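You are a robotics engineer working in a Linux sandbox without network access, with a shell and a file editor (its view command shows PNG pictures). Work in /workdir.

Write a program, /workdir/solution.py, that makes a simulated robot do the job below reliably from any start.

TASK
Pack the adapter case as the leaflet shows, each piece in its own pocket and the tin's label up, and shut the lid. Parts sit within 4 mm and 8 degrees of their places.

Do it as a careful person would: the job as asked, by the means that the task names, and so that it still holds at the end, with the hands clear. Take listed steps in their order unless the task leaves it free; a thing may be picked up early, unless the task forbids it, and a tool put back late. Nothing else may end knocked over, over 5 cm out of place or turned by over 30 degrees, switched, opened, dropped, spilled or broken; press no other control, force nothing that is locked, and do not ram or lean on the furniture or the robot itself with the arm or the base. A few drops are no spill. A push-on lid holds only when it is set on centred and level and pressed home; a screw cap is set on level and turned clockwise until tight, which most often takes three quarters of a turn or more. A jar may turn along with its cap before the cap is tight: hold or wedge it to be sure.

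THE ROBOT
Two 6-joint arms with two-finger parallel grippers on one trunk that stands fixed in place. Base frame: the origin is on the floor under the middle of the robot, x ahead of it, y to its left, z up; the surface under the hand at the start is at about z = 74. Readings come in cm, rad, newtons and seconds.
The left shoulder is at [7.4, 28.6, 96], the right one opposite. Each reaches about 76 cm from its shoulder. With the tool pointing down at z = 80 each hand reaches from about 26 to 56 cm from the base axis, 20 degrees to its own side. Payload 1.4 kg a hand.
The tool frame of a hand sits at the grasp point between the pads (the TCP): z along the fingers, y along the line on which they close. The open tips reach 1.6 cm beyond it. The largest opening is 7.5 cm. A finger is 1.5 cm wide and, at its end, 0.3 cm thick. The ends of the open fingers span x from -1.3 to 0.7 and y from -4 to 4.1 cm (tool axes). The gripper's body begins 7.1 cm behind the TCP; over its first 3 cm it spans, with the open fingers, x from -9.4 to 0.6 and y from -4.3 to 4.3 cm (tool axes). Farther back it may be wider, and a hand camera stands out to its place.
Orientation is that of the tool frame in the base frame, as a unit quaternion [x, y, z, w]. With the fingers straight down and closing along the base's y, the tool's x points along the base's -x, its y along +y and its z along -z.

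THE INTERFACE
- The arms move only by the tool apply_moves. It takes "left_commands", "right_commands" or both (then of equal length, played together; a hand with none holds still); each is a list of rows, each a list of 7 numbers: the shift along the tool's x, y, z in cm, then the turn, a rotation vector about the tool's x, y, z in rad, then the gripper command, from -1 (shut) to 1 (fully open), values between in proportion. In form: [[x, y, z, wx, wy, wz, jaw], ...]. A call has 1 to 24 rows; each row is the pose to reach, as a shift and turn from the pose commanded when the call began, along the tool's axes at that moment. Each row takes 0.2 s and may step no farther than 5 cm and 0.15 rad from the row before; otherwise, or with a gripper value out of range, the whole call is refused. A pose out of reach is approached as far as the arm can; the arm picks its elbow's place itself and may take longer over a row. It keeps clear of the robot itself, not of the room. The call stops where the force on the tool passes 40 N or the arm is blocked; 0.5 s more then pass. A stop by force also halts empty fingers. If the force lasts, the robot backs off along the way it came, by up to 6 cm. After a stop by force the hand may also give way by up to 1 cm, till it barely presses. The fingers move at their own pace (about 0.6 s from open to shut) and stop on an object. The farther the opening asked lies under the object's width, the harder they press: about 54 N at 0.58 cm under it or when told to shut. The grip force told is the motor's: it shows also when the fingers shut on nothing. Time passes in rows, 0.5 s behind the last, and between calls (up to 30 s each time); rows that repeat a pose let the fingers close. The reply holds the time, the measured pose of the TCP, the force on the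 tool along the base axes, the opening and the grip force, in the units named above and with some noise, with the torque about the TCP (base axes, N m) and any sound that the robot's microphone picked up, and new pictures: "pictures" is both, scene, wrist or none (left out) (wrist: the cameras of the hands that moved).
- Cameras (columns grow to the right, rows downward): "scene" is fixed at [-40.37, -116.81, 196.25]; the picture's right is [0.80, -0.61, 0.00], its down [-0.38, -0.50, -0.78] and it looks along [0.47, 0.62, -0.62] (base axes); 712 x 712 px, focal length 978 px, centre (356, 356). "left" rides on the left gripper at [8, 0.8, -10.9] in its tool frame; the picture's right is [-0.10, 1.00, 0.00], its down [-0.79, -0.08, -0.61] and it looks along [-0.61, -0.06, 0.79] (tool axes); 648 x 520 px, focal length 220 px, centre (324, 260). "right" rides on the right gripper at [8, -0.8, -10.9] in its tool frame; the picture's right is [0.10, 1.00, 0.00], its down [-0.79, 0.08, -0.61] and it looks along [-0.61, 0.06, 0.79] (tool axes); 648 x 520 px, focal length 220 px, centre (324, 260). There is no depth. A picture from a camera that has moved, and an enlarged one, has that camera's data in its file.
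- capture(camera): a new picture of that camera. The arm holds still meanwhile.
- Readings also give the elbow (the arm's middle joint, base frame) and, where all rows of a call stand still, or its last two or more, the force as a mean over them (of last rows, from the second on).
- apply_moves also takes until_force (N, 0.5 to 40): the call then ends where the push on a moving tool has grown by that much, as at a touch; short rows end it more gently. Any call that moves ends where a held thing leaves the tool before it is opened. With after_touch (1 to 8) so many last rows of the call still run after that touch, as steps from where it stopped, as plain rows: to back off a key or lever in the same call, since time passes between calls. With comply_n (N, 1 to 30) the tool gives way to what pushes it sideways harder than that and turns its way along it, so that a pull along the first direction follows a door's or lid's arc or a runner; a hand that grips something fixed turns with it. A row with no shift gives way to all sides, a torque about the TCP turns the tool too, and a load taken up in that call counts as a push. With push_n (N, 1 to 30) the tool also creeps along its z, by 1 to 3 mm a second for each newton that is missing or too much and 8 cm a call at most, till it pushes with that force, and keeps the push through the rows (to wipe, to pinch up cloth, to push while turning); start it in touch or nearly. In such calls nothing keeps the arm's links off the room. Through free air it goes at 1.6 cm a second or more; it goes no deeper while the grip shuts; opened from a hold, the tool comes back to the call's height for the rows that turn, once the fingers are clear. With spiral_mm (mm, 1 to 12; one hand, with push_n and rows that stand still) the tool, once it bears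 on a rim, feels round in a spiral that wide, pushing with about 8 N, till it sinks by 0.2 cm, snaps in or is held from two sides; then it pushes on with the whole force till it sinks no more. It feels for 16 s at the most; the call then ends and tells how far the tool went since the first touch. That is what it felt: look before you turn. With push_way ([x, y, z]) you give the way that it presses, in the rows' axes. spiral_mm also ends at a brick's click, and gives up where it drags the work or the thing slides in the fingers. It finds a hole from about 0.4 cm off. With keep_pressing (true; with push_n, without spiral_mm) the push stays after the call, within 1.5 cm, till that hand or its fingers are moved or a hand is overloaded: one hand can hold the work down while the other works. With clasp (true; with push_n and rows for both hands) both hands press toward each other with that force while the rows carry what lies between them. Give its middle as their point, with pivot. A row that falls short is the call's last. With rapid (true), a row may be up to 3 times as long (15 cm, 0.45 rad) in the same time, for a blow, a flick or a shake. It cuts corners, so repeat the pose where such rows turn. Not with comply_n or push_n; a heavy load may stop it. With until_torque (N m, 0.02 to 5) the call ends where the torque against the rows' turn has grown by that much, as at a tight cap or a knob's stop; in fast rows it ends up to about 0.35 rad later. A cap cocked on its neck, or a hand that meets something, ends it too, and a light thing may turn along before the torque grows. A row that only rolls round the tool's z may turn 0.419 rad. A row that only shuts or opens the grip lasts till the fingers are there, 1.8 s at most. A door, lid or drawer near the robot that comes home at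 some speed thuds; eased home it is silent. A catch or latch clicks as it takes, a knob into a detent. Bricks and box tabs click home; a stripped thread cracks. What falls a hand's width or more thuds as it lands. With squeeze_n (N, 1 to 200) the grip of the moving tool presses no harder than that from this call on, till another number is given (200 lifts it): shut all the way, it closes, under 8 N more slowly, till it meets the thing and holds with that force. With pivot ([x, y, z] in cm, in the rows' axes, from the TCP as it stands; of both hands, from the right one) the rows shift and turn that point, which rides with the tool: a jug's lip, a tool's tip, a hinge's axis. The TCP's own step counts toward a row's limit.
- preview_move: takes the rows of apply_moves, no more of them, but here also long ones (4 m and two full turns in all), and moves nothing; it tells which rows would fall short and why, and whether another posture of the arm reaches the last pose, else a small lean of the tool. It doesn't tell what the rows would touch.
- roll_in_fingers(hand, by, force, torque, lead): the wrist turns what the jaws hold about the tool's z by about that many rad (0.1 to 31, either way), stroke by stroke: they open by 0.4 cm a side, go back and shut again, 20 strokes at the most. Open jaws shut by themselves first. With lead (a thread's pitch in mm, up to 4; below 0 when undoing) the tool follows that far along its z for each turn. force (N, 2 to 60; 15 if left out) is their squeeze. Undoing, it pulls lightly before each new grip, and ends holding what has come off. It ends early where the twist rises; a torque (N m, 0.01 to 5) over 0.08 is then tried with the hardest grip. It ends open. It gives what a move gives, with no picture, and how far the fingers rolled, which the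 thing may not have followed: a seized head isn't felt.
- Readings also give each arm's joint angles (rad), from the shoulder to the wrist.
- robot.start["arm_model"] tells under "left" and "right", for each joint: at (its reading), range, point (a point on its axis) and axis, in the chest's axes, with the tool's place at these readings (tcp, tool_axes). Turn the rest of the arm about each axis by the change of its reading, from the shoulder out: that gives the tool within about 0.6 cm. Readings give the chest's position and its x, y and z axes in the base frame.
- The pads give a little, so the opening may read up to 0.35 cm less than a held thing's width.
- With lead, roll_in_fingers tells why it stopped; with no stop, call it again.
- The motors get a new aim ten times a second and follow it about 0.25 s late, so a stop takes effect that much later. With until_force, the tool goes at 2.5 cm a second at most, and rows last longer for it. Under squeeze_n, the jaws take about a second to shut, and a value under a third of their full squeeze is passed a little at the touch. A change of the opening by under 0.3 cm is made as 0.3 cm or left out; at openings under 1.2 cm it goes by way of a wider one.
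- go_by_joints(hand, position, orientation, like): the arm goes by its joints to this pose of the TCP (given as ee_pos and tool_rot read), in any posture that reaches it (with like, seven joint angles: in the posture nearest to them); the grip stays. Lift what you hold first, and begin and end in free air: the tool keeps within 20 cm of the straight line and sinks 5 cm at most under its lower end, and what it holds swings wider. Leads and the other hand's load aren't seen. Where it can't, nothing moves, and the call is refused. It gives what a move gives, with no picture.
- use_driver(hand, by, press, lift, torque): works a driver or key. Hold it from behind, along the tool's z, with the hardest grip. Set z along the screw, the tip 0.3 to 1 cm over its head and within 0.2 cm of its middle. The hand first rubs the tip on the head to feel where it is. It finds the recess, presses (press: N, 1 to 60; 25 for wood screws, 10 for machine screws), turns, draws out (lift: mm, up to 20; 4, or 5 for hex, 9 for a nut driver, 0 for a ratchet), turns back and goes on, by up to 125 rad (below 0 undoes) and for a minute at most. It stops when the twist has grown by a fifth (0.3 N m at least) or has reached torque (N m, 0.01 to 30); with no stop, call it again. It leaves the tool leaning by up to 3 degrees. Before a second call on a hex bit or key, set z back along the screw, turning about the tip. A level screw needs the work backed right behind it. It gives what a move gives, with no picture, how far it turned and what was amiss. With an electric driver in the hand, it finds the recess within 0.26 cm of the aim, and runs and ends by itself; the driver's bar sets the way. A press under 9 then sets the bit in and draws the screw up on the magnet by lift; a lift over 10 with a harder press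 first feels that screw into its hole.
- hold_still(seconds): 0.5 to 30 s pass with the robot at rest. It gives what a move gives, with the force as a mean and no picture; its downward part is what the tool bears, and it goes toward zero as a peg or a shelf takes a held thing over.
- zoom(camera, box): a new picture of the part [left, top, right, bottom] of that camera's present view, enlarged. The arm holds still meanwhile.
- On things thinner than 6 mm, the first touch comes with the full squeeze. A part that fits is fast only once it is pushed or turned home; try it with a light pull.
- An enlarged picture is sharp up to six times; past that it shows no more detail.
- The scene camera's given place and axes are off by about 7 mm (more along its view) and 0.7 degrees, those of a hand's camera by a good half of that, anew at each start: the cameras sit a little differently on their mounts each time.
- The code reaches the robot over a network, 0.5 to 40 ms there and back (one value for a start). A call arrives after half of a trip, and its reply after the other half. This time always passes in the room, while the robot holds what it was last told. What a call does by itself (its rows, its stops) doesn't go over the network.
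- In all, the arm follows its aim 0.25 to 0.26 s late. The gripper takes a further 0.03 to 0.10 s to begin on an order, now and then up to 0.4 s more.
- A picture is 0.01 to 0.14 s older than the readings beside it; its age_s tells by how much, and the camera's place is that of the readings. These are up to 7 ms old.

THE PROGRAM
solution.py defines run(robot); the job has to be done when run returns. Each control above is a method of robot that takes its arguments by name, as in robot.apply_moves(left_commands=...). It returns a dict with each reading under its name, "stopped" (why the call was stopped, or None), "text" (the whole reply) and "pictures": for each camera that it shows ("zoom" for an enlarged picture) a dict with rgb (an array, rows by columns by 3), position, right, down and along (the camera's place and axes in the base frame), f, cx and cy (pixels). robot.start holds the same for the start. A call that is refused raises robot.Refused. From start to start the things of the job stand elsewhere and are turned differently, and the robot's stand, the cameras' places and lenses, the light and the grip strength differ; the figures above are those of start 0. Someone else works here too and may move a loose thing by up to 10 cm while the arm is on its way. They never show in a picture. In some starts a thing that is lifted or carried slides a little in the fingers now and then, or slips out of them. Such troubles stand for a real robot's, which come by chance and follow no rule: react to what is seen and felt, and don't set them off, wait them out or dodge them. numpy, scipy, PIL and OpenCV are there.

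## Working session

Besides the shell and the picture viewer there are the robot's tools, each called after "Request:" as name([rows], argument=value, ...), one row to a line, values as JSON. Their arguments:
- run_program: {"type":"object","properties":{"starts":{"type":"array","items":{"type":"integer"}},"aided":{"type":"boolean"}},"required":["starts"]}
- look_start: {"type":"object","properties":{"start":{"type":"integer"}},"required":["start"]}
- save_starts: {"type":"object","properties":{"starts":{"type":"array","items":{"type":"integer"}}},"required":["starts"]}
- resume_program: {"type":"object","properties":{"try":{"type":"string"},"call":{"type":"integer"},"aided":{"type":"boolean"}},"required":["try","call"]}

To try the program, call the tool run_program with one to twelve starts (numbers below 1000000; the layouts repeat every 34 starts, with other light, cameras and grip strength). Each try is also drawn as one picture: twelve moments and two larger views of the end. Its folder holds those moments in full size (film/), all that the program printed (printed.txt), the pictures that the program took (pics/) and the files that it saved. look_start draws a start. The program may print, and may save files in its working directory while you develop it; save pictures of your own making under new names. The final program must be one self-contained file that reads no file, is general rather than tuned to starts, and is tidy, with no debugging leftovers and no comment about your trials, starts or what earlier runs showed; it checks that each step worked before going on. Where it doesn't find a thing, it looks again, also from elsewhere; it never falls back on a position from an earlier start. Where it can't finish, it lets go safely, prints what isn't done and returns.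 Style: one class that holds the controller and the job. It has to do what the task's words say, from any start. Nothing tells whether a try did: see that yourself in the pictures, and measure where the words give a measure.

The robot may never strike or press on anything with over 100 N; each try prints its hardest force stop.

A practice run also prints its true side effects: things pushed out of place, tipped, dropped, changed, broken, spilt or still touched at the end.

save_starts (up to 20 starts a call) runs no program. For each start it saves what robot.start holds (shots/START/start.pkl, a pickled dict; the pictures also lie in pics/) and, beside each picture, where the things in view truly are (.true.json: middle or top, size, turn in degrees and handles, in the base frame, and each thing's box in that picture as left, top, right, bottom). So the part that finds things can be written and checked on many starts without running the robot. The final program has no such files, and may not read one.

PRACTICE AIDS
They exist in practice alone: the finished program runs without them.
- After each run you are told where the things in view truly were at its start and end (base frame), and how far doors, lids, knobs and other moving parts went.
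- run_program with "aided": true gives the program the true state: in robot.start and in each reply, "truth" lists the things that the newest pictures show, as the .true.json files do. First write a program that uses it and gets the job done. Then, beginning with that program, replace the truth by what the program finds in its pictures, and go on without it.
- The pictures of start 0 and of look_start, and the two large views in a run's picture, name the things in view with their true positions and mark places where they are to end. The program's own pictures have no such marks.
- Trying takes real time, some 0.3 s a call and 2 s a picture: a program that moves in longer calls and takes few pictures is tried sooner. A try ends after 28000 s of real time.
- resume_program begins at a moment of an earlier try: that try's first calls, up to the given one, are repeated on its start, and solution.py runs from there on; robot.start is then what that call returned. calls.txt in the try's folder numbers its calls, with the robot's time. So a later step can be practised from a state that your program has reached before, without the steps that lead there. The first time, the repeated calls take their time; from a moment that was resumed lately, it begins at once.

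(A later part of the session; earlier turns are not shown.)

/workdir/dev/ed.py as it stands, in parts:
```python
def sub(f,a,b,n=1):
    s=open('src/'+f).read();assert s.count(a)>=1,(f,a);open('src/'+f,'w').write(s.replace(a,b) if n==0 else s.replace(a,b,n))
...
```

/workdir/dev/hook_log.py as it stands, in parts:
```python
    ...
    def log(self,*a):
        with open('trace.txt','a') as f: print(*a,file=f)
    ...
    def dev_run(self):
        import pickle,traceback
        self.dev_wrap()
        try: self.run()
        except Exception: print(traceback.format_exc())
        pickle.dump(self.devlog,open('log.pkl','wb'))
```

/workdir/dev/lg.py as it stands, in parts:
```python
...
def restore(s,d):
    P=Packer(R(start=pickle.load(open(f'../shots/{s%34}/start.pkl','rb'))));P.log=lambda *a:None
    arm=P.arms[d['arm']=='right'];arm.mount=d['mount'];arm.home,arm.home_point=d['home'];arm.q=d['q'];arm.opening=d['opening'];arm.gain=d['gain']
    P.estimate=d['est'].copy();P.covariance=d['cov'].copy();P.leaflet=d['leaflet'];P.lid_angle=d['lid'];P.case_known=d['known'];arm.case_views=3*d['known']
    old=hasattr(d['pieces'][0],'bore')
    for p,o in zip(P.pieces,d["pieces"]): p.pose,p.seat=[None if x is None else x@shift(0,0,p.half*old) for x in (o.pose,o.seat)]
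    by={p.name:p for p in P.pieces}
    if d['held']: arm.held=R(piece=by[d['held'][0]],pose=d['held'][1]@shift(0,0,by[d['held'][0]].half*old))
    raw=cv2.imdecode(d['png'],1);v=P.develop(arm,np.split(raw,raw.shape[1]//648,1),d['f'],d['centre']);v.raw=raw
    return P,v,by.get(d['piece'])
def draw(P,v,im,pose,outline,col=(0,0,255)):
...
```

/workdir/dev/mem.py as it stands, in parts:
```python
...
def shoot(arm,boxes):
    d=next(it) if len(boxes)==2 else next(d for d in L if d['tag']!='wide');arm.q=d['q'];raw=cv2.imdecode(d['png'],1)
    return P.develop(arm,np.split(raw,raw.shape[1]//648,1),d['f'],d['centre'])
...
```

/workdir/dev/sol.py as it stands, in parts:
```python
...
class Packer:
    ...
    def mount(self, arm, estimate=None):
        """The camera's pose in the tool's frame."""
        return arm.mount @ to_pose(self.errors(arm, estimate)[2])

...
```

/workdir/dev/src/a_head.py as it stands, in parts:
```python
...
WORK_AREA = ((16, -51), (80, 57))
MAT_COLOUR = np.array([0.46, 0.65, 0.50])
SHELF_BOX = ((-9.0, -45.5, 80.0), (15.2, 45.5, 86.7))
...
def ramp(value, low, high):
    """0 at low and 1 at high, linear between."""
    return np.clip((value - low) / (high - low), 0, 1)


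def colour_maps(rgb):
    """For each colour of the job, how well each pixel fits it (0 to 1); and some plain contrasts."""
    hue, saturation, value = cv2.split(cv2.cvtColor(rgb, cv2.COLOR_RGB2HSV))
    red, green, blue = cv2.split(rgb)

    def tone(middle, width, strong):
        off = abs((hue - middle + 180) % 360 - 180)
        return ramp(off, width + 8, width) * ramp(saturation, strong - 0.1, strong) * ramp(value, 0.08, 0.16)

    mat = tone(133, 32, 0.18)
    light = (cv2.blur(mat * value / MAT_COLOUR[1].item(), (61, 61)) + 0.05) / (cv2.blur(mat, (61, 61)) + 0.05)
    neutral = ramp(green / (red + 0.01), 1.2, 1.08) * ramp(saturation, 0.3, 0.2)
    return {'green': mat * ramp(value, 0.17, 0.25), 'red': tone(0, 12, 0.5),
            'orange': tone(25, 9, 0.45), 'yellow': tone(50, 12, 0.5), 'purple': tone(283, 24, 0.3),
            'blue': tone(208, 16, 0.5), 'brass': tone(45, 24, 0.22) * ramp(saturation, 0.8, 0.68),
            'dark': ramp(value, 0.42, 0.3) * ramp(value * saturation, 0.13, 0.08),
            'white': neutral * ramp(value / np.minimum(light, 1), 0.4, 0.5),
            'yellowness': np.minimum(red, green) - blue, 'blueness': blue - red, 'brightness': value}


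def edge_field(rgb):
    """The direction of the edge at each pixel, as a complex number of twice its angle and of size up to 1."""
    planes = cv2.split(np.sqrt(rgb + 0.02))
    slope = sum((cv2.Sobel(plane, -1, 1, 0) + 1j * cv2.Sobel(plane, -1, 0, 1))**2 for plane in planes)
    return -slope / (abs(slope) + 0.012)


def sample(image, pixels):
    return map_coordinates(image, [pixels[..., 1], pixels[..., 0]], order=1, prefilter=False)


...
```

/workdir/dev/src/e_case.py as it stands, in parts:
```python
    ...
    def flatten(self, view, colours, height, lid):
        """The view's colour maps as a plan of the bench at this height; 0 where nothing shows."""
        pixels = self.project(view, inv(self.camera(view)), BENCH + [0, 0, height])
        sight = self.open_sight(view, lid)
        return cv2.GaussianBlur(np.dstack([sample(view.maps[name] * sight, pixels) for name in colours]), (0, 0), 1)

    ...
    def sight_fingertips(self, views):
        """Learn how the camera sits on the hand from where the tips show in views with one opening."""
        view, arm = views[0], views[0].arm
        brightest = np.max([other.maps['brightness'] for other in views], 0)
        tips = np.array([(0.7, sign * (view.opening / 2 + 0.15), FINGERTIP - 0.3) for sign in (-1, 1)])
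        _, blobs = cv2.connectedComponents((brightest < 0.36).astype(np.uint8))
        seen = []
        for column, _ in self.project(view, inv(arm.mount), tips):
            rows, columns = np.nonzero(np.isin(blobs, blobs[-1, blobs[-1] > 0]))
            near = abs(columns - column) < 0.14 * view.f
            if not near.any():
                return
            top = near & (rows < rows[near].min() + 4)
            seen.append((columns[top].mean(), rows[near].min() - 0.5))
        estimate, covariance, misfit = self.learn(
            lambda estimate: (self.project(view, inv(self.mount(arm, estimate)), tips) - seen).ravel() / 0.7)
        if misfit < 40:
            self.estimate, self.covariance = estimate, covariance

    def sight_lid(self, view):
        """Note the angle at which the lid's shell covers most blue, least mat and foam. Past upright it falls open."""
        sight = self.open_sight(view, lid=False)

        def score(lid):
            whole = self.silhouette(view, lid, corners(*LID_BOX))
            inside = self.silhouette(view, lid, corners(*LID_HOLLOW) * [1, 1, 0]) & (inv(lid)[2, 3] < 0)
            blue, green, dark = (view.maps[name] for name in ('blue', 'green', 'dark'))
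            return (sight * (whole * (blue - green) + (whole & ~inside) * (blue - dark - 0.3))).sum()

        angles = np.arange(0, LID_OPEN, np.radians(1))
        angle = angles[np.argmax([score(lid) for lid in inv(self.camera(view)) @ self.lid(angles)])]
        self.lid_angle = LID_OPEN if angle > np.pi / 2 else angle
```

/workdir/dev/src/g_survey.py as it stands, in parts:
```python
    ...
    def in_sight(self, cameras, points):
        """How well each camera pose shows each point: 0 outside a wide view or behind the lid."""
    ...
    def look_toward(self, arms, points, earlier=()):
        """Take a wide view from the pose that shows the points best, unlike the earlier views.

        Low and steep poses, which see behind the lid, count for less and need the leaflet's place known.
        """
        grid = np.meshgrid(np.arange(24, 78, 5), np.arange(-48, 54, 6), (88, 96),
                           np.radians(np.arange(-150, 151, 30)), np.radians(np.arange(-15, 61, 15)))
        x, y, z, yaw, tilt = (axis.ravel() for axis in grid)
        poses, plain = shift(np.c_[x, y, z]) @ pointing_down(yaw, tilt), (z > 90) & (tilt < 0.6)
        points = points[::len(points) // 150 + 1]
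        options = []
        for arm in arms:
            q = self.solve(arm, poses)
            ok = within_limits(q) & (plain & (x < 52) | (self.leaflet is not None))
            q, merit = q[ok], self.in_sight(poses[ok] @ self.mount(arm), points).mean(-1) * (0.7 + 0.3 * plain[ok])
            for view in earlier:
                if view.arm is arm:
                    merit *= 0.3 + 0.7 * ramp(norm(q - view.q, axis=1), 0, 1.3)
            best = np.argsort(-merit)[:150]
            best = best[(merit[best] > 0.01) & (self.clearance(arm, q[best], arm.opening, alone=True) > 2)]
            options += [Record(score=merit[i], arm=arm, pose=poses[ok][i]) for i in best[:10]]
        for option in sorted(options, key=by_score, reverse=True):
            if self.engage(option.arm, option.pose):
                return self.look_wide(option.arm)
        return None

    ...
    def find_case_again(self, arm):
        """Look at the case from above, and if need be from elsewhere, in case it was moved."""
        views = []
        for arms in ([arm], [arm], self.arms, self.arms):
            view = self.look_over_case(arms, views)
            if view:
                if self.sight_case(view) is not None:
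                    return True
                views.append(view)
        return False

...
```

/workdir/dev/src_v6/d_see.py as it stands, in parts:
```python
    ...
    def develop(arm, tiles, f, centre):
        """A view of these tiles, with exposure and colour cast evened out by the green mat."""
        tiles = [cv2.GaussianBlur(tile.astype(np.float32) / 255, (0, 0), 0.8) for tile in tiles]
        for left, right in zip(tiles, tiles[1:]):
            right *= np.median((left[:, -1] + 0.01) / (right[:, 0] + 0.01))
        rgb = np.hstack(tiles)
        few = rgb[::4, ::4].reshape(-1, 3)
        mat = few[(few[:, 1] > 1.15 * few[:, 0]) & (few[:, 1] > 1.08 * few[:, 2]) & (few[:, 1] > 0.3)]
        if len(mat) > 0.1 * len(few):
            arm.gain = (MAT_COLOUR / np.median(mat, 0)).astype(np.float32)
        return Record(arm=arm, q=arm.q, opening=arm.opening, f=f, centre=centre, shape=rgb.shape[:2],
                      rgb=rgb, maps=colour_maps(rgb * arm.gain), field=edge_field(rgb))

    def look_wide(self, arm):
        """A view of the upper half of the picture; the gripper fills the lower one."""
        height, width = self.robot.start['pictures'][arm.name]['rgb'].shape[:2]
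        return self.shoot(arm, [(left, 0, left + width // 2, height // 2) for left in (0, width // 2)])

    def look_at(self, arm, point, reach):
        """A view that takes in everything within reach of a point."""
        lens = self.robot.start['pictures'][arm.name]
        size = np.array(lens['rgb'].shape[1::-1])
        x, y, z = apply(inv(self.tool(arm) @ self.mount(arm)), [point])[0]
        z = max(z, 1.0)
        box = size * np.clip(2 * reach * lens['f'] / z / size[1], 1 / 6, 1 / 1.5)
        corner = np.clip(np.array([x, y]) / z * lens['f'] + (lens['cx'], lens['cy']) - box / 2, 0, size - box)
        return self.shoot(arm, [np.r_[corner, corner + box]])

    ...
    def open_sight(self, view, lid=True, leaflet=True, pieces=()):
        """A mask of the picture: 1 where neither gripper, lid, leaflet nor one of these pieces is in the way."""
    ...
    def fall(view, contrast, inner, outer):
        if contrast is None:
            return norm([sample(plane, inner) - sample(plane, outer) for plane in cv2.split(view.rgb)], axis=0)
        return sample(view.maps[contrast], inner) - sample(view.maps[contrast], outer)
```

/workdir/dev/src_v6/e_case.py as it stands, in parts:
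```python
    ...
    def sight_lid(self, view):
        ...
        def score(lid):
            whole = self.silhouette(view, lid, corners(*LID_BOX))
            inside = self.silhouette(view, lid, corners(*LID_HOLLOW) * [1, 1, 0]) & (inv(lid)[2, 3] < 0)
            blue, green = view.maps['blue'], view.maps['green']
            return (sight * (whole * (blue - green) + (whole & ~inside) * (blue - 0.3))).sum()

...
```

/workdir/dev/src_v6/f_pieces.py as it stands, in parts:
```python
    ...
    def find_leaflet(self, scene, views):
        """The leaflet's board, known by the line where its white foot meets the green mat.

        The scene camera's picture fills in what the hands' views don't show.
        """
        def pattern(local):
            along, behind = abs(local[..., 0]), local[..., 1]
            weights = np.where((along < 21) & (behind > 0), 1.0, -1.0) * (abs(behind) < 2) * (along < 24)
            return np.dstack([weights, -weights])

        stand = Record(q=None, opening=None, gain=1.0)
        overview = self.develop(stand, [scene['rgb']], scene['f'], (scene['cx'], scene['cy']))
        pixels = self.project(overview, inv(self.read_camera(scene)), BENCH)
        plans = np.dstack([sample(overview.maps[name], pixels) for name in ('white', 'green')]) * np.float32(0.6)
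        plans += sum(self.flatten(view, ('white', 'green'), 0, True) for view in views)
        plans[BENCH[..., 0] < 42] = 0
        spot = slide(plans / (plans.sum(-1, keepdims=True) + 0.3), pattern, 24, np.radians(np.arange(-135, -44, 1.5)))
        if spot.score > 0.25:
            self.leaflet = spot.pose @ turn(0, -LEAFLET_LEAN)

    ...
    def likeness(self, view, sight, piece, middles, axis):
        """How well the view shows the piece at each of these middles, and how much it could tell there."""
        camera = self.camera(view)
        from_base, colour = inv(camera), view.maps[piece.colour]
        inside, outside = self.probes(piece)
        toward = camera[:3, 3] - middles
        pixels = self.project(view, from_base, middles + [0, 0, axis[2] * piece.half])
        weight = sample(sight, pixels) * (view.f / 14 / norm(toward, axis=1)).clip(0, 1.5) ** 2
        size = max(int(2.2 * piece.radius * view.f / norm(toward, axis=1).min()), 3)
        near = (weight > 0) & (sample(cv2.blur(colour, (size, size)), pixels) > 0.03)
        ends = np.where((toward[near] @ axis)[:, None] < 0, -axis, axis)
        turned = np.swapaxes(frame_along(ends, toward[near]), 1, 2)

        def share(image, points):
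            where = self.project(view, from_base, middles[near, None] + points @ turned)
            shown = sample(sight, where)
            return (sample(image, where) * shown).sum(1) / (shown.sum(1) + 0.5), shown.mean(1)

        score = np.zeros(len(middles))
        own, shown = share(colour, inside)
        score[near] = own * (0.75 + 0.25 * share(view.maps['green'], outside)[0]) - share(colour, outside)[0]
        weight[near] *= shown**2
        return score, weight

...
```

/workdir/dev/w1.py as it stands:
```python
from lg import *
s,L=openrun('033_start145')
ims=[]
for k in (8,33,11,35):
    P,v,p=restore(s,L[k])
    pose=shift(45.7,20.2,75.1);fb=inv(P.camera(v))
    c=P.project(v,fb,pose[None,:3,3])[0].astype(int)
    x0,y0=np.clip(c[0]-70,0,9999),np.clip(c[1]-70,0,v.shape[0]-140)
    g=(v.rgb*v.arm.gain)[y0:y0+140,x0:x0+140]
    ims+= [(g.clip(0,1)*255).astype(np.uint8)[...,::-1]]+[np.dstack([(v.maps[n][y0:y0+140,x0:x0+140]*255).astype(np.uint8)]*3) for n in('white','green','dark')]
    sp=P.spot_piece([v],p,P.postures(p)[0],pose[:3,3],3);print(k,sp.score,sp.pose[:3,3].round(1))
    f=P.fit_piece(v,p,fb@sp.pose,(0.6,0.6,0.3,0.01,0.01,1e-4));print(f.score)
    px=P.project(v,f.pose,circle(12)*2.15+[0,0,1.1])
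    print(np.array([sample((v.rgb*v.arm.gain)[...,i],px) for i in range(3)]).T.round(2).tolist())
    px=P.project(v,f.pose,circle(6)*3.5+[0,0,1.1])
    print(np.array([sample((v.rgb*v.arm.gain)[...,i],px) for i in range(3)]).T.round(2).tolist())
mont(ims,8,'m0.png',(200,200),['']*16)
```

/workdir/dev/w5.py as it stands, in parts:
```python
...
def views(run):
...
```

```bash
cd /workdir/dev; python - <<'EOF'
from ed import *
s=open('src/a_head.py').read();i=s.index('def colour_maps');j=s.index('def edge_field')
s=s[:i]+'''def colour_maps(rgb):
    """For each colour of the job, how well each pixel fits it; and some plain contrasts. All in per cent."""
    hue, saturation, value = cv2.split(cv2.cvtColor(rgb, cv2.COLOR_RGB2HSV))
    red, green, blue = cv2.split(rgb)

    def tone(middle, width, strong):
        off = abs((hue - middle + 180) % 360 - 180)
        return ramp(off, width + 8, width) * ramp(saturation, strong - 0.1, strong) * ramp(value, 0.08, 0.16)

    mat = tone(133, 32, 0.18)
    light = (cv2.blur(mat * value / MAT_COLOUR[1], (61, 61)) + 0.05) / (cv2.blur(mat, (61, 61)) + 0.05)
    neutral = ramp(green / (red + 0.01), 1.2, 1.08) * ramp(saturation, 0.3, 0.2)
    maps = {'green': mat * ramp(value, 0.17, 0.25), 'red': tone(0, 12, 0.5), 'orange': tone(25, 9, 0.45),
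            'yellow': tone(50, 12, 0.5), 'purple': tone(283, 24, 0.3), 'blue': tone(208, 16, 0.5),
            'brass': tone(45, 24, 0.22) * ramp(saturation, 0.8, 0.68),
            'dark': ramp(value, 0.42, 0.3) * ramp(value * saturation, 0.13, 0.08),
            'white': neutral * ramp(value / np.minimum(light, 1), 0.4, 0.5),
            'yellowness': np.minimum(red, green) - blue, 'blueness': blue - red, 'brightness': value}
    return {name: (100 * image).round().clip(-127, 127).astype(np.int8) for name, image in maps.items()}


def tint(view, name):
    """One of a view's colour maps, on a scale of 1."""
    return view.maps[name] * np.float32(0.01)


'''+s[j:]
s=s.replace("MAT_COLOUR = np.array([0.46, 0.65, 0.50])","MAT_COLOUR = np.float32([0.46, 0.65, 0.50])")
open('src/a_head.py','w').write(s)
sub('d_see.py',"arm.gain = (MAT_COLOUR / np.median(mat, 0)).astype(np.float32)","arm.gain = MAT_COLOUR / np.median(mat, 0)")
sub('d_see.py',"rgb=rgb, maps=colour_maps(rgb * arm.gain), field=edge_field(rgb))","rgb=rgb, maps=colour_maps(rgb * arm.gain))")
sub('d_see.py','''        """A view of the upper half of the picture; the gripper fills the lower one."""''','''        """A view of the picture's upper half; the gripper fills the lower one. Only its colour maps are kept."""''')
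sub('d_see.py',"        return self.shoot(arm, [(left, 0, left + width // 2, height // 2) for left in (0, width // 2)])",
"        view = self.shoot(arm, [(left, 0, left + width // 2, height // 2) for left in (0, width // 2)])\n        del view.rgb\n        return view")
sub('d_see.py',"        return self.shoot(arm, [np.r_[corner, corner + box]])","        view = self.shoot(arm, [np.r_[corner, corner + box]])\n        view.field = edge_field(view.rgb)\n        return view")
sub('d_see.py',"        return sample(view.maps[contrast], inner) - sample(view.maps[contrast], outer)","        return np.subtract(*sample(tint(view, contrast), np.array([inner, outer])))")
sub('e_case.py',"sample(view.maps[name] * sight, pixels)","sample(tint(view, name) * sight, pixels)")
sub('e_case.py',"other.maps['brightness']","tint(other, 'brightness')")
sub('e_case.py',"""        sight = self.open_sight(view, lid=False)

        def score(lid):""","""        sight = self.open_sight(view, lid=False)
        blue, green, dark = (tint(view, name) for name in ('blue', 'green', 'dark'))

        def score(lid):""")
sub('e_case.py',"            blue, green, dark = (view.maps[name] for name in ('blue', 'green', 'dark'))\n","")
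sub('f_pieces.py',"sample(overview.maps[name], pixels)","sample(tint(overview, name), pixels)")
sub('f_pieces.py',"view.maps[piece.colour]","tint(view, piece.colour)")
sub('f_pieces.py',"view.maps['green']","tint(view, 'green')")
sub('g_survey.py',"""            q, merit = q[ok], self.in_sight(poses[ok] @ self.mount(arm), points).mean(-1) * (0.7 + 0.3 * plain[ok])
""","""            batches = np.array_split(poses[ok] @ self.mount(arm), 12)
            shown = np.concatenate([self.in_sight(cameras, points).mean(-1) for cameras in batches])
            q, merit = q[ok], shown * (0.7 + 0.3 * plain[ok])
""")
sub('g_survey.py',"""                views.append(view)
                hidden =""","""                views.append(Record(arm=view.arm, q=view.q))
                hidden =""")
s=open('lg.py').read()
s=s.replace("v.raw=raw\n","v.raw=raw;v.field=edge_field(v.rgb)\n");open('lg.py','w').write(s)
s=open('hook_log.py').read()
s=s.replace("        pickle.dump(self.devlog","        import resource;self.log('peak MB',resource.getrusage(resource.RUSAGE_SELF).ru_maxrss//1024,'cpu',resource.getrusage(resource.RUSAGE_SELF).ru_utime)\n        pickle.dump(self.devlog");open('hook_log.py','w').write(s)
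EOF
awk 'length>120' src/*.py; ./build.sh hook_log.py; timeout 200 python mem.py 2>&1 | tail -12; python w1.py 2>&1 | grep -v "^\[\[" | head -3; python -c "import numpy; print(numpy.__version__)"
```

```text
1814 ../solution.py
base 94 45780
loaded 138 89476
sight_fingertips 235 184296
sight_fingertips 266 216552
find_leaflet 269 216588
find_leaflet 269 216588
look_toward 300 248172
search 300 215396
survey 300 32.191392046000004 [('large ring', [26.5, 24.6]), ('small ring', [64.4, 24.2]), ('large hub', [36.7, 37.8]), ('small hub', [45.7, 39.0]), ('red sleeve', [23.2, 0.9]), ('yellow sleeve', [46.0, -6.3]), ('purple sleeve', [32.2, -21.0]), ('blue sleeve', [23.2, 16.5]), ('first adapter', [27.7, 12.6]), ('second adapter', [30.7, -2.1]), ('tin', [50.2, 50.4])] [ 4.4927e+01  1.3958e+01  7.4022e+01 -1.2360e+00 -2.0000e-03  3.0000e-03
 -0.0000e+00 -3.0000e-03  2.0000e-03 -1.2000e-02]
Traceback (most recent call last):
  File "/workdir/dev/w1.py", line 10, in <module>
    ims+= [(g.clip(0,1)*255).astype(np.uint8)[...,::-1]]+[np.dstack([(v.maps[n][y0:y0+140,x0:x0+140]*255).astype(np.uint8)]*3) for n in('white','green','dark')]
2.3.5
```

```bash
cd /workdir/dev; cat > pf.py <<'EOF'
import sys,glob,re
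for f in sorted(glob.glob('../runs/'+sys.argv[1]+'*/trace.txt')):
    L=open(f).read().split('\n')
    for i,l in enumerate(L):
        if re.match(r"\s+place \[.*False",l):
            j=i-1
            while not re.match(r"\s+(pick|find_case_again) \[",L[j]): j-=1
            v=[x.split() for x in L[j:i] if x.startswith('  view')]
            print(f[8:-10],v and (v[0][1],*v[0][3:-1]),[x.split()[-3] for x in L[j:i] if 'held [' in x][:1],' | '.join(re.sub(r'\s+',' ',x.replace('servo','').replace('foot','f').replace('lean','l').replace('sc ','')) for x in L[j:i] if 'servo' in x or '!!' in x or 'None' in x or 'False' in x or 'seat' in x)[:1100])
EOF
python pf.py 035; python pf.py 033; python pf.py 032_start114
```

```text
035_start171 ('101', 'first', 'adapter', 'right') ['-22.4']  [0.46 0.02] f 4.93 l 0.7 0.51 |  [-0.3 -0.07] f 2.73 l 0.6 0.46 |  [-0. 0.01] f 2.85 l 0.6 0.48 |  [-0.73 -0.79] f 1.40 l 3.2 0.47 |  [0.45 0.37] f 2.96 l 0.4 0.51
035_start171 ('125', 'tin', 'left') ['-15.1']  [-0.23 -0.22] f 5.52 l 0.5 0.60 |  [-0.06 0.14] f 2.78 l 0.6 0.69 |  [ 0.15 -0.2 ] f 3.06 l 0.1 0.68 |  sight_case [] False 0.4s |  sight_over_pocket ['left'] None 1.7s
035_start184 ('24', 'large', 'ring', 'right') ['-47.6']  [ 0.63 -0.09] f 5.88 l 1.9 0.70 |  [-0.07 -0.12] f 3.01 l 0.4 0.68 |  [0.08 0.02] f 2.93 l 0.1 0.69 |  [-0.17 -0.2 ] f 2.23 l 3.4 0.54 |  [0.18 0.38] f 2.90 l 9.4 0.67
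035_start184 ('93', 'yellow', 'sleeve', 'right') ['-49.8']  [0.21 0.05] f 5.21 l 0.3 0.69 |  [-0.23 -0.3 ] f 2.97 l 0.4 0.46 |  [0.26 0.05] f 3.01 l 3.1 0.52 |  [-0.16 -0.25] f 3.04 l 0.9 0.51
035_start184 ('111', 'purple', 'sleeve', 'right') ['-51.2']  [0.06 0.23] f 5.72 l 0.1 0.61 |  [-0.1 -0.03] f 2.85 l 0.5 0.61 |  [0.15 0.03] f 2.22 l 0.4 0.60 |  [0.13 0.22] f 2.20 l 0.9 0.57 |  [-0.26 -0.18] f 2.70 l 0.6 0.61 |  [-0.22 -0.4 ] f 2.82 l 0.8 0.56 |  [0.25 0.21] f 3.07 l 0.6 0.58 |  [-0.08 -0.15] f 2.85 l 0.5 0.56 |  [0.13 0.05] f 2.22 l 0.4 0.57 |  [-0.28 -0.18] f 2.67 l 0.8 0.62 |  [ 0.11 -0.14] f 3.05 l 0.4 0.62 |  [-0.24 -0.26] f 2.83 l 0.7 0.61 |  [-0.24 -0.36] f 2.83 l 1.1 0.56 |  [-0.25 -0.29] f 2.86 l 1.4 0.55 |  [0.26 0.26] f 2.34 l 0.5 0.56 |  [-0.27 -0. ] f 2.79 l 1.0 0.61 |  [ 0.05 -0.04] f 3.01 l 0.7 0.61 |  [-0.13 -0.21] f 2.92 l 0.8 0.61 |  [-0.01 0.05] f 2.22 l 0.8 0.59
035_start198 [] []  !! 143.6 apply_moves stopped in row 8 (left hand): the held thing left the tool; the commanded pose is now the measured one ['stopped in row 8 (left hand): the held thing left the tool; the commanded pose is now the measured one'] |  engage ['left'] False 4.7s
035_start198 ('27', 'small', 'ring', 'left') ['-48.7']  [-0.35 -0.17] f 5.48 l 0.7 0.65 |  [0.07 0.23] f 2.63 l 0.7 0.66 |  [ 0.24 -0.06] f 2.92 l 0.9 0.67 |  [-0.14 -0.02] f 3.00 l 5.3 0.69
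033_start145 ('91', 'yellow', 'sleeve', 'right') ['-34.8']  [0.31 0.03] f 5.73 l 0.3 0.73 |  [-0.17 -0.27] f 2.61 l 0.9 0.62 |  [0.09 0.03] f 2.97 l 0.6 0.67 |  [0.07 0.17] f 2.31 l 0.6 0.62 |  [-0.02 -0.07] f 2.97 l 0.8 0.67 |  [-0.01 0.04] f 2.22 l 0.9 0.59 |  [-0.04 0.03] f 2.20 l 0.5 0.60 |  [ 0.03 -0.15] f 2.84 l 1.0 0.63 |  [-0.03 0.04] f 2.22 l 0.9 0.62 |  [-0.04 -0.12] f 2.92 l 0.7 0.66 |  [0.19 0.15] f 2.32 l 0.3 0.61
032_start114 ('139', 'second', 'adapter', 'left') ['0.2']  !! 844.8 apply_moves None ['stops so far: 2, the hardest at 40 N'] |  !! 848.9 apply_moves None ['stops so far: 2, the hardest at 40 N'] |  [-0.15 -0.16] f 5.15 l 1.1 0.59 |  !! 850.5 apply_moves None ['stops so far: 2, the hardest at 40 N'] |  !! 855.9 apply_moves None ['stops so far: 2, the hardest at 40 N'] |  [-0.49 0.03] f 2.52 l 1.4 0.61 |  !! 861.7 apply_moves None ['stops so far: 2, the hardest at 40 N'] |  [ 0.41 -0.1 ] f 2.71 l 0.5 0.58 |  !! 867.5 apply_moves None ['stops so far: 2, the hardest at 40 N'] |  [-0.41 0.14] f 3.22 l 1.4 0.63 |  !! 873.4 apply_moves None ['stops so far: 2, the hardest at 40 N'] |  [ 0.26 -0.24] f 2.51 l 0.0 0.58 |  !! 879.1 apply_moves None ['stops so far: 2, the hardest at 40 N'] |  [-0.25 0.27] f 3.34 l 1.3 0.60 |  !! 884.9 apply_moves None ['stops so far: 2, the hardest at 40 N'] |  [-0.1 0.14] f 2.92 l 2.3 0.57 |  !! 886.2 apply_moves None ['stops so far: 2, the hardest at 40 N'] |  !! 891.5 apply_moves None ['stops so far: 2, the hardest at 40 N'] |  !! 892.7 apply_moves None ['stops so far: 2, the hardest at 40 N']
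```

Request:
run_program(starts=[210,211,212,216,220,227,228,231], aided=true)

```text
start 210: the program ran to its end; ended at 805 s after 416 calls; force stops 0; side effects: none; picture: runs/036_start210/film.png
truly, at the start (base frame, cm): adapter case middle [58.5, 6.5, 75.3], turned -81.0 degrees; large pilot ring middle [55.3, 27.5, 75.1], turned -104.0 degrees; large drive hub middle [41.9, 23.1, 76.1], turned 169.0 degrees; small pilot ring middle [33.2, 29.7, 75.1], turned 44.0 degrees; small drive hub middle [53.7, 36.9, 75.9], turned -74.0 degrees; red injector sleeve middle [42.4, -11.4, 75.6], turned -77.0 degrees; yellow injector sleeve middle [23.4, -15.0, 75.6], turned 68.0 degrees; purple injector sleeve middle [47.3, -34.9, 75.6], turned 159.0 degrees; blue injector sleeve middle [44.2, -19.5, 75.6], turned 45.0 degrees; brass adapter middle [38.1, -29.5, 76.1], turned -153.0 degrees; brass adapter middle [33.5, -10.4, 76.1], turned 14.0 degrees; seal tin middle [29.1, -0.3, 75.3], turned -142.0 degrees; adapter case lid middle [70.5, 8.4, 83.3], turned to 105.0 degrees (shut 0.0, open 105.0); leaflet middle [68.7, -29.9, 87.3], turned -100.0 degrees
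truly, at the end (base frame, cm): adapter case middle [58.5, 6.5, 75.3], turned -81.0 degrees; large drive hub middle [60.3, 13.7, 77.1], turned 171.0 degrees; small pilot ring middle [53.7, 12.6, 76.1], turned 23.0 degrees; small drive hub middle [53.7, 12.7, 76.9], turned -125.0 degrees; red injector sleeve middle [61.9, 8.3, 76.4], turned -16.0 degrees; yellow injector sleeve middle [62.3, 5.2, 76.4], turned 100.0 degrees; purple injector sleeve middle [62.9, 1.8, 76.4], turned -139.0 degrees; blue injector sleeve middle [63.6, -1.7, 76.4], turned 46.0 degrees; brass adapter middle [54.7, 7.3, 76.9], turned -120.0 degrees; brass adapter middle [55.3, 4.1, 76.9], turned 15.0 degrees; seal tin middle [56.2, -1.3, 76.3], turned -126.0 degrees; o-ring carton middle [36.5, -59.5, 74.8], turned -96.0 degrees; nozzle carton middle [45.5, -59.5, 74.9], turned -82.0 degrees; brown mailer left inner wall middle [33.0, -71.9, 74.1], turned to -0.0 degrees (shut 90.0, open 0.0); brown mailer left wall top middle [33.0, -75.0, 74.1], turned to -0.0 degrees (shut 90.0, open 0.0); brown mailer left outer wall middle [33.0, -78.3, 74.1], turned to -0.0 degrees (shut 90.0, open 0.0)
truly, parts that move: adapter case lid turns from 0 (shut) to 105 (open) degrees: 105 at the start, -0 to 105 on the way, -0 at the end; brown mailer left inner wall turns from 90 (shut) to 0 (open) degrees: -0 at the start, -0 to -0 on the way, -0 at the end; brown mailer left outer wall turns from 90 (shut) to 0 (open) degrees: -0 at the start, -0 to -0 on the way, -0 at the end; brown mailer left wall top turns from 90 (shut) to 0 (open) degrees: -0 at the start, -0 to -0 on the way, -0 at the end

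start 211: the program ran to its end; ended at 851 s after 429 calls; force stops 0; side effects: none; picture: runs/036_start211/film.png
truly, at the start (base frame, cm): adapter case middle [52.4, -5.5, 75.3], turned 72.0 degrees; large pilot ring middle [39.0, 19.3, 75.1], turned -145.0 degrees; large drive hub middle [50.2, 13.1, 76.1], turned -160.0 degrees; small pilot ring middle [39.4, 40.2, 75.1], turned 132.0 degrees; small drive hub middle [56.9, 26.5, 75.9], turned -115.0 degrees; red injector sleeve middle [65.6, -22.8, 75.6], turned 13.0 degrees; yellow injector sleeve middle [33.5, 0.0, 75.6], turned 18.0 degrees; purple injector sleeve middle [28.1, -27.4, 75.6], turned 19.0 degrees; blue injector sleeve middle [35.4, -16.8, 75.6], turned -53.0 degrees; brass adapter middle [45.5, -30.1, 76.1], turned 18.0 degrees; brass adapter middle [53.9, -23.7, 76.1], turned -115.0 degrees; seal tin middle [29.9, 35.2, 75.3], turned -26.0 degrees; adapter case lid middle [40.8, -1.8, 83.3], turned to 105.0 degrees (shut 0.0, open 105.0)
truly, at the end (base frame, cm): adapter case middle [52.4, -5.5, 75.3], turned 73.0 degrees; large pilot ring middle [47.5, -11.0, 76.1], turned -111.0 degrees; large drive hub middle [47.5, -11.0, 77.1], turned -169.0 degrees; small pilot ring middle [53.9, -13.0, 76.1], turned 64.0 degrees; small drive hub middle [53.8, -13.0, 76.9], turned -178.0 degrees; red injector sleeve middle [48.7, -5.5, 76.4], turned 89.0 degrees; yellow injector sleeve middle [49.5, -2.6, 76.4], turned -6.0 degrees; purple injector sleeve middle [50.6, 0.6, 76.4], turned 32.0 degrees; blue injector sleeve middle [51.7, 4.0, 76.4], turned -168.0 degrees; brass adapter middle [55.5, -7.9, 76.9], turned 38.0 degrees; brass adapter middle [56.5, -4.8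, 76.9], turned -66.0 degrees; seal tin middle [57.8, 0.6, 76.3], turned -134.0 degrees; o-ring carton middle [41.5, -59.5, 74.8], turned -96.0 degrees; blue square plug middle [34.0, 67.3, 74.8], turned 180.0 degrees; red square plug middle [39.0, 67.3, 74.8], turned 180.0 degrees; nozzle carton middle [50.5, -59.5, 74.9], turned -82.0 degrees
truly, parts that move: adapter case lid turns from 0 (shut) to 105 (open) degrees: 105 at the start, -0 to 105 on the way, -0 at the end; brown mailer left inner wall turns from 90 (shut) to 0 (open) degrees: -0 at the start, -0 to -0 on the way, -0 at the end

start 212: the program ran to its end; ended at 750 s after 425 calls; force stops 0; side effects: none; picture: runs/036_start212/film.png
truly, at the start (base frame, cm): adapter case middle [46.5, 15.8, 75.3], turned -93.0 degrees; large pilot ring middle [57.7, 34.2, 75.1], turned -72.0 degrees; large drive hub middle [30.3, 12.1, 76.1], turned -69.0 degrees; small pilot ring middle [38.8, 36.4, 75.1], turned 106.0 degrees; red injector sleeve middle [48.4, -27.7, 75.6], turned 103.0 degrees; yellow injector sleeve middle [33.0, 3.9, 75.6], turned -18.0 degrees; purple injector sleeve middle [50.2, -22.2, 75.6], turned 80.0 degrees; blue injector sleeve middle [46.0, -3.9, 75.6], turned -23.0 degrees; brass adapter middle [34.2, -9.7, 76.1], turned -94.0 degrees; brass adapter middle [38.1, -9.1, 76.1], turned 121.0 degrees; seal tin middle [38.4, 47.7, 75.3], turned -75.0 degrees; o-ring carton middle [41.5, -49.5, 74.8], turned -96.0 degrees; nozzle carton middle [50.5, -49.5, 74.9], turned -82.0 degrees; brown mailer left inner wall middle [38.0, -61.9, 74.1], turned to -0.0 degrees (shut 90.0, open 0.0); brown mailer left wall top middle [38.0, -65.0, 74.1],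 turned to -0.0 degrees (shut 90.0, open 0.0); adapter case lid middle [58.7, 15.1, 83.3], turned to 105.0 degrees (shut 0.0, open 105.0)
truly, at the end (base frame, cm): adapter case middle [46.5, 15.8, 75.3], turned -93.0 degrees; large pilot ring middle [49.9, 22.4, 76.1], turned -128.0 degrees; large drive hub middle [49.9, 22.5, 77.1], turned -124.0 degrees; small pilot ring middle [43.2, 22.8, 76.1], turned 118.0 degrees; red injector sleeve middle [50.2, 16.8, 76.4], turned 152.0 degrees; yellow injector sleeve middle [50.0, 13.7, 76.4], turned -81.0 degrees; purple injector sleeve middle [49.9, 10.3, 76.4], turned 137.0 degrees; blue injector sleeve middle [49.7, 6.6, 76.4], turned -60.0 degrees; brass adapter middle [42.8, 14.2, 76.9], turned -89.0 degrees; brass adapter middle [43.1, 17.4, 76.9], turned 58.0 degrees; seal tin middle [42.7, 8.5, 76.3], turned -138.0 degrees; o-ring carton middle [41.5, -49.5, 74.8], turned -96.0 degrees; brown mailer left inner wall middle [38.0, -61.9, 74.1], turned to -0.0 degrees (shut 90.0, open 0.0); brown mailer left wall top middle [38.0, -65.0, 74.1], turned to -0.0 degrees (shut 90.0, open 0.0); nozzle carton middle [50.5, -49.5, 74.9], turned -82.0 degrees; brown mailer left front ear middle [30.1, -69.3, 74.1], turned to -0.0 degrees (shut 90.0, open 0.0)
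truly, parts that move: brown mailer left inner wall turns from 90 (shut) to 0 (open) degrees: -0 at the start, -0 to -0 on the way, -0 at the end; brown mailer left wall top turns from 90 (shut) to 0 (open) degrees: -0 at the start, -0 to -0 on the way, -0 at the end; adapter case lid turns from 0 (shut) to 105 (open) degrees: 105 at the start, -0 to 105 on the way, -0 at the end; brown mailer left front ear turns from 90 (shut) to 0 (open) degrees: -0 at the start, -0 to -0 on the way, -0 at the end; brown mailer left outer wall turns from 90 (shut) to 0 (open) degrees: -0 at the start, -0 to -0 on the way, -0 at the end

start 216: the program ran to its end; ended at 1052 s after 554 calls; force stops 0; side effects: none; picture: runs/036_start216/film.png
truly, at the start (base frame, cm): adapter case middle [50.2, 4.4, 75.3], turned 92.0 degrees; large pilot ring middle [60.1, 38.4, 75.1], turned -99.0 degrees; large drive hub middle [32.6, 21.8, 76.1], turned 174.0 degrees; small pilot ring middle [50.9, 28.3, 75.1], turned -7.0 degrees; small drive hub middle [67.0, 30.7, 75.9], turned 50.0 degrees; red injector sleeve middle [55.0, -13.9, 75.6], turned -72.0 degrees; yellow injector sleeve middle [28.1, -23.4, 75.6], turned 69.0 degrees; purple injector sleeve middle [36.1, -11.8, 75.6], turned -42.0 degrees; blue injector sleeve middle [34.3, 3.0, 75.6], turned -50.0 degrees; brass adapter middle [49.7, -12.2, 76.1], turned -53.0 degrees; brass adapter middle [23.6, -2.6, 76.1], turned -141.0 degrees; seal tin middle [24.7, 25.6, 75.3], turned 119.0 degrees; adapter case lid middle [38.0, 3.9, 83.3], turned to 105.0 degrees (shut 0.0, open 105.0); leaflet middle [72.0, -14.1, 87.3], turned -97.0 degrees; o-ring carton middle [36.5, -49.5, 74.8], turned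 -96.0 degrees
truly, at the end (base frame, cm): adapter case middle [50.2, 4.4, 75.3], turned 92.0 degrees; large drive hub middle [47.4, -2.5, 77.1], turned -160.0 degrees; yellow injector sleeve middle [46.5, 6.1, 76.4], turned 48.0 degrees; purple injector sleeve middle [46.4, 9.5, 76.4], turned 21.0 degrees; blue injector sleeve middle [46.3, 13.2, 76.4], turned -108.0 degrees; brass adapter middle [53.8, 6.3, 76.9], turned 3.0 degrees; seal tin middle [53.4, 11.9, 76.3], turned -126.0 degrees; o-ring carton middle [36.5, -49.5, 74.8], turned -96.0 degrees; nozzle carton middle [45.5, -49.5, 74.9], turned -82.0 degrees; brown mailer left inner wall middle [33.0, -61.9, 74.1], turned to -0.0 degrees (shut 90.0, open 0.0); brown mailer left wall top middle [33.0, -65.0, 74.1], turned to -0.0 degrees (shut 90.0, open 0.0); brown mailer left outer wall middle [33.0, -68.2, 74.1], turned to -0.0 degrees (shut 90.0, open 0.0); brown mailer left front ear middle [25.1, -69.3, 74.1], turned to -0.0 degrees (shut 90.0, open 0.0); brown mailer left back ear middle [40.9, -69.3, 74.1], turned to 0.0 degrees (shut 90.0, open 0.0); green square plug middle [39.0, 77.3, 74.8], turned 180.0 degrees
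truly, parts that move: adapter case lid turns from 0 (shut) to 105 (open) degrees: 105 at the start, -0 to 105 on the way, -0 at the end; brown mailer left front ear turns from 90 (shut) to 0 (open) degrees: -0 at the start, -0 to -0 on the way, -0 at the end; brown mailer left outer wall turns from 90 (shut) to 0 (open) degrees: -0 at the start, -0 to -0 on the way, -0 at the end; brown mailer left inner wall turns from 90 (shut) to 0 (open) degrees: -0 at the start, -0 to -0 on the way, -0 at the end; brown mailer left wall top turns from 90 (shut) to 0 (open) degrees: -0 at the start, -0 to -0 on the way, -0 at the end; brown mailer left back ear turns from 90 (shut) to 0 (open) degrees: 0 at the start, 0 to 0 on the way, 0 at the end

start 220: the program ran to its end; ended at 749 s after 403 calls; force stops 0; side effects: none; picture: runs/036_start220/film.png
truly, at the start (base frame, cm): adapter case middle [49.1, 8.3, 75.3], turned -168.0 degrees; large pilot ring middle [55.2, 38.2, 75.1], turned 101.0 degrees; large drive hub middle [36.2, 29.3, 76.1], turned 92.0 degrees; small pilot ring middle [46.3, 33.8, 75.1], turned -88.0 degrees; small drive hub middle [24.2, 38.4, 75.9], turned 80.0 degrees; red injector sleeve middle [29.6, -3.5, 75.6], turned -14.0 degrees; yellow injector sleeve middle [55.0, -5.2, 75.6], turned 6.0 degrees; purple injector sleeve middle [42.4, -33.7, 75.6], turned 91.0 degrees; blue injector sleeve middle [52.2, -22.0, 75.6], turned -107.0 degrees; brass adapter middle [67.1, 0.7, 76.1], turned 73.0 degrees; brass adapter middle [30.5, 17.3, 76.1], turned 170.0 degrees; seal tin middle [48.5, 23.8, 75.3], turned 28.0 degrees; adapter case lid middle [51.6, -3.6, 83.3], turned to 105.0 degrees (shut 0.0, open 105.0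); leaflet middle [70.6, -28.0, 87.3], turned -89.0 degrees
truly, at the end (base frame, cm): adapter case middle [47.7, 9.0, 75.3], turned -170.0 degrees; large pilot ring middle [54.9, 7.4, 76.1], turned 14.0 degrees; large drive hub middle [54.8, 7.4, 77.1], turned 87.0 degrees; small pilot ring middle [53.6, 13.9, 76.1], turned -123.0 degrees; small drive hub middle [53.6, 14.0, 76.9], turned -15.0 degrees; red injector sleeve middle [49.5, 5.7, 76.4], turned 41.0 degrees; purple injector sleeve middle [43.1, 4.5, 76.4], turned 116.0 degrees; blue injector sleeve middle [39.5, 3.9, 76.4], turned -97.0 degrees; brass adapter middle [45.2, 12.2, 76.9], turned 143.0 degrees; brass adapter middle [48.4, 12.9, 76.9], turned -150.0 degrees; seal tin middle [39.7, 11.1, 76.3], turned 38.0 degrees; o-ring carton middle [36.5, -54.5, 74.8], turned -96.0 degrees; nozzle carton middle [45.5, -54.5, 74.9], turned -82.0 degrees; brown mailer left inner wall middle [33.0, -66.9, 74.1], turned to -0.0 degrees (shut 90.0, open 0.0); brown mailer left wall top middle [33.0, -70.0, 74.1], turned to -0.0 degrees (shut 90.0, open 0.0); red square plug middle [34.0, 72.3, 74.8], turned 180.0 degrees
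truly, parts that move: adapter case lid turns from 0 (shut) to 105 (open) degrees: 105 at the start, -0 to 105 on the way, -0 at the end; brown mailer left inner wall turns from 90 (shut) to 0 (open) degrees: -0 at the start, -0 to -0 on the way, -0 at the end; brown mailer left wall top turns from 90 (shut) to 0 (open) degrees: -0 at the start, -0 to -0 on the way, -0 at the end

start 227: the program ran to its end; ended at 735 s after 407 calls; force stops 0; side effects: none; picture: runs/036_start227/film.png
truly, at the start (base frame, cm): adapter case middle [38.5, 4.7, 75.3], turned -12.0 degrees; large pilot ring middle [36.7, 40.7, 75.1], turned 162.0 degrees; large drive hub middle [32.2, 21.3, 76.1], turned -91.0 degrees; small pilot ring middle [61.9, 32.1, 75.1], turned 132.0 degrees; red injector sleeve middle [43.6, -30.1, 75.6], turned 74.0 degrees; yellow injector sleeve middle [54.8, -5.4, 75.6], turned 40.0 degrees; purple injector sleeve middle [62.8, -23.0, 75.6], turned 177.0 degrees; blue injector sleeve middle [56.3, -16.7, 75.6], turned -28.0 degrees; brass adapter middle [49.1, -8.7, 76.1], turned -124.0 degrees; brass adapter middle [39.5, -9.4, 76.1], turned -133.0 degrees; seal tin middle [60.3, 5.3, 75.3], turned -117.0 degrees; adapter case lid middle [41.0, 16.6, 83.3], turned to 105.0 degrees (shut 0.0, open 105.0); o-ring carton middle [41.5, -54.5, 74.8], turned -96.0 degrees; nozzle carton middle [50.5, -54.5, 74.9], turned -82.0 degrees; brown mailer left inner wall middle [38.0, -66.9, 74.1], turned to -0.0 degrees (shut 90.0, open 0.0); brown mailer left wall top middle [38.0, -70.0, 74.1], turned to -0.0 degrees (shut 90.0, open 0.0)
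truly, at the end (base frame, cm): adapter case middle [38.5, 4.7, 75.3], turned -12.0 degrees; large pilot ring middle [32.4, 9.1, 76.1], turned 97.0 degrees; large drive hub middle [32.4, 9.0, 77.1], turned -163.0 degrees; red injector sleeve middle [38.1, 8.4, 76.4], turned 32.0 degrees; purple injector sleeve middle [44.4, 7.0, 76.4], turned 167.0 degrees; blue injector sleeve middle [47.9, 6.3, 76.4], turned -40.0 degrees; brass adapter middle [36.3, 1.4, 76.9], turned -76.0 degrees; brass adapter middle [39.5, 0.7, 76.9], turned -130.0 degrees; seal tin middle [44.9, -0.2, 76.3], turned -148.0 degrees; o-ring carton middle [41.5, -54.5, 74.8], turned -96.0 degrees; nozzle carton middle [50.5, -54.5, 74.9], turned -82.0 degrees; brown mailer left inner wall middle [38.0, -66.9, 74.1], turned to -0.0 degrees (shut 90.0, open 0.0); yellow square plug middle [29.0, 72.3, 74.8], turned 180.0 degrees; blue square plug middle [34.0, 72.3, 74.8], turned 180.0 degrees; brown mailer left wall top middle [38.0, -70.0, 74.1], turned to -0.0 degrees (shut 90.0, open 0.0); red square plug middle [39.0, 72.3, 74.8], turned 180.0 degrees
truly, parts that move: adapter case lid turns from 0 (shut) to 105 (open) degrees: 105 at the start, -0 to 105 on the way, -0 at the end; brown mailer left inner wall turns from 90 (shut) to 0 (open) degrees: -0 at the start, -0 to -0 on the way, -0 at the end; brown mailer left wall top turns from 90 (shut) to 0 (open) degrees: -0 at the start, -0 to -0 on the way, -0 at the end

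start 228: the program ran to its end; ended at 1888 s after 950 calls; force stops 0; side effects: none; picture: runs/036_start228/film.png
truly, at the start (base frame, cm): adapter case middle [61.4, 19.7, 75.3], turned 155.0 degrees; large pilot ring middle [40.6, 17.4, 75.1], turned -87.0 degrees; large drive hub middle [26.5, 49.8, 76.1], turned 116.0 degrees; small pilot ring middle [29.3, 36.3, 75.1], turned 160.0 degrees; small drive hub middle [60.8, 35.4, 75.9], turned -152.0 degrees; red injector sleeve middle [36.4, 2.4, 75.6], turned -14.0 degrees; yellow injector sleeve middle [53.5, -19.5, 75.6], turned -138.0 degrees; purple injector sleeve middle [29.4, -14.0, 75.6], turned 29.0 degrees; blue injector sleeve middle [31.9, -8.7, 75.6], turned -55.0 degrees; brass adapter middle [32.6, -3.6, 76.1], turned -176.0 degrees; brass adapter middle [51.5, -6.3, 76.1], turned -34.0 degrees; seal tin middle [48.0, 44.0, 75.3], turned 17.0 degrees; adapter case lid middle [56.3, 8.6, 83.3], turned to 105.0 degrees (shut 0.0, open 105.0)
truly, at the end (base frame, cm): adapter case middle [61.5, 19.6, 75.3], turned 155.0 degrees; large pilot ring middle [66.4, 14.1, 76.1], turned -104.0 degrees; large drive hub middle [66.4, 14.1, 77.1], turned 35.0 degrees; small pilot ring middle [69.2, 20.2, 76.1], turned 108.0 degrees; small drive hub middle [69.2, 20.2, 76.9], turned -169.0 degrees; red injector sleeve middle [61.2, 15.8, 76.4], turned 7.0 degrees; yellow injector sleeve middle [58.3, 17.1, 76.4], turned -144.0 degrees; purple injector sleeve middle [55.2, 18.6, 76.4], turned 79.0 degrees; blue injector sleeve middle [52.0, 20.1, 76.4], turned -24.0 degrees; brass adapter middle [43.1, 14.4, 74.9], turned 161.0 degrees; brass adapter middle [64.3, 22.4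, 76.9], turned -21.0 degrees; seal tin middle [56.3, 25.8, 76.3], turned -1.0 degrees; o-ring carton middle [36.5, -49.5, 74.8], turned -96.0 degrees; brown mailer left inner wall middle [33.0, -61.9, 74.1], turned to -0.0 degrees (shut 90.0, open 0.0); nozzle carton middle [45.5, -49.5, 74.9], turned -82.0 degrees; brown mailer left wall top middle [33.0, -65.0, 74.1], turned to -0.0 degrees (shut 90.0, open 0.0)
truly, parts that move: adapter case lid turns from 0 (shut) to 105 (open) degrees: 105 at the start, 105 to 105 on the way, 105 at the end; brown mailer left inner wall turns from 90 (shut) to 0 (open) degrees: -0 at the start, -0 to -0 on the way, -0 at the end; brown mailer left wall top turns from 90 (shut) to 0 (open) degrees: -0 at the start, -0 to -0 on the way, -0 at the end
Not done: second adapter not packed, lid not shut

start 231: the program ran to its end; ended at 714 s after 398 calls; force stops 0; side effects: none; picture: runs/036_start231/film.png
truly, at the start (base frame, cm): adapter case middle [48.4, -4.0, 75.3], turned -82.0 degrees; large pilot ring middle [52.0, 18.6, 75.1], turned 165.0 degrees; large drive hub middle [64.5, 9.5, 76.1], turned 61.0 degrees; small pilot ring middle [33.7, 22.9, 75.1], turned -141.0 degrees; small drive hub middle [56.3, 26.7, 75.9], turned 146.0 degrees; red injector sleeve middle [34.3, -3.7, 75.6], turned 68.0 degrees; yellow injector sleeve middle [46.2, -35.6, 75.6], turned 39.0 degrees; purple injector sleeve middle [50.0, -30.6, 75.6], turned 62.0 degrees; blue injector sleeve middle [53.0, -36.0, 75.6], turned 67.0 degrees; brass adapter middle [33.3, -19.1, 76.1], turned -36.0 degrees; brass adapter middle [29.5, -4.7, 76.1], turned 167.0 degrees; seal tin middle [31.8, 5.7, 75.3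], turned 173.0 degrees; adapter case lid middle [60.4, -2.3, 83.3], turned to 105.0 degrees (shut 0.0, open 105.0)
truly, at the end (base frame, cm): adapter case middle [48.4, -4.0, 75.3], turned -82.0 degrees; large drive hub middle [50.3, 3.2, 77.1], turned 24.0 degrees; small pilot ring middle [43.7, 2.2, 76.1], turned -163.0 degrees; small drive hub middle [43.6, 2.3, 76.9], turned 116.0 degrees; red injector sleeve middle [51.8, -2.3, 76.4], turned 126.0 degrees; yellow injector sleeve middle [52.2, -5.3, 76.4], turned 137.0 degrees; purple injector sleeve middle [52.7, -8.8, 76.4], turned 161.0 degrees; blue injector sleeve middle [53.2, -12.3, 76.4], turned 94.0 degrees; brass adapter middle [44.6, -3.1, 76.9], turned -28.0 degrees; brass adapter middle [45.1, -6.2, 76.9], turned 77.0 degrees; seal tin middle [46.0, -11.8, 76.3], turned 106.0 degrees; yellow square plug middle [29.0, 57.3, 74.8], turned 180.0 degrees; blue square plug middle [34.0, 57.3, 74.8], turned 180.0 degrees; red square plug middle [39.0, 57.3, 74.8], turned 180.0 degrees; green square plug middle [44.0, 57.3, 74.8], turned 180.0 degrees; o-ring carton middle [41.5, -69.5, 74.8], turned -96.0 degrees
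truly, parts that move: adapter case lid turns from 0 (shut) to 105 (open) degrees: 105 at the start, -0 to 105 on the way, -0 at the end
```

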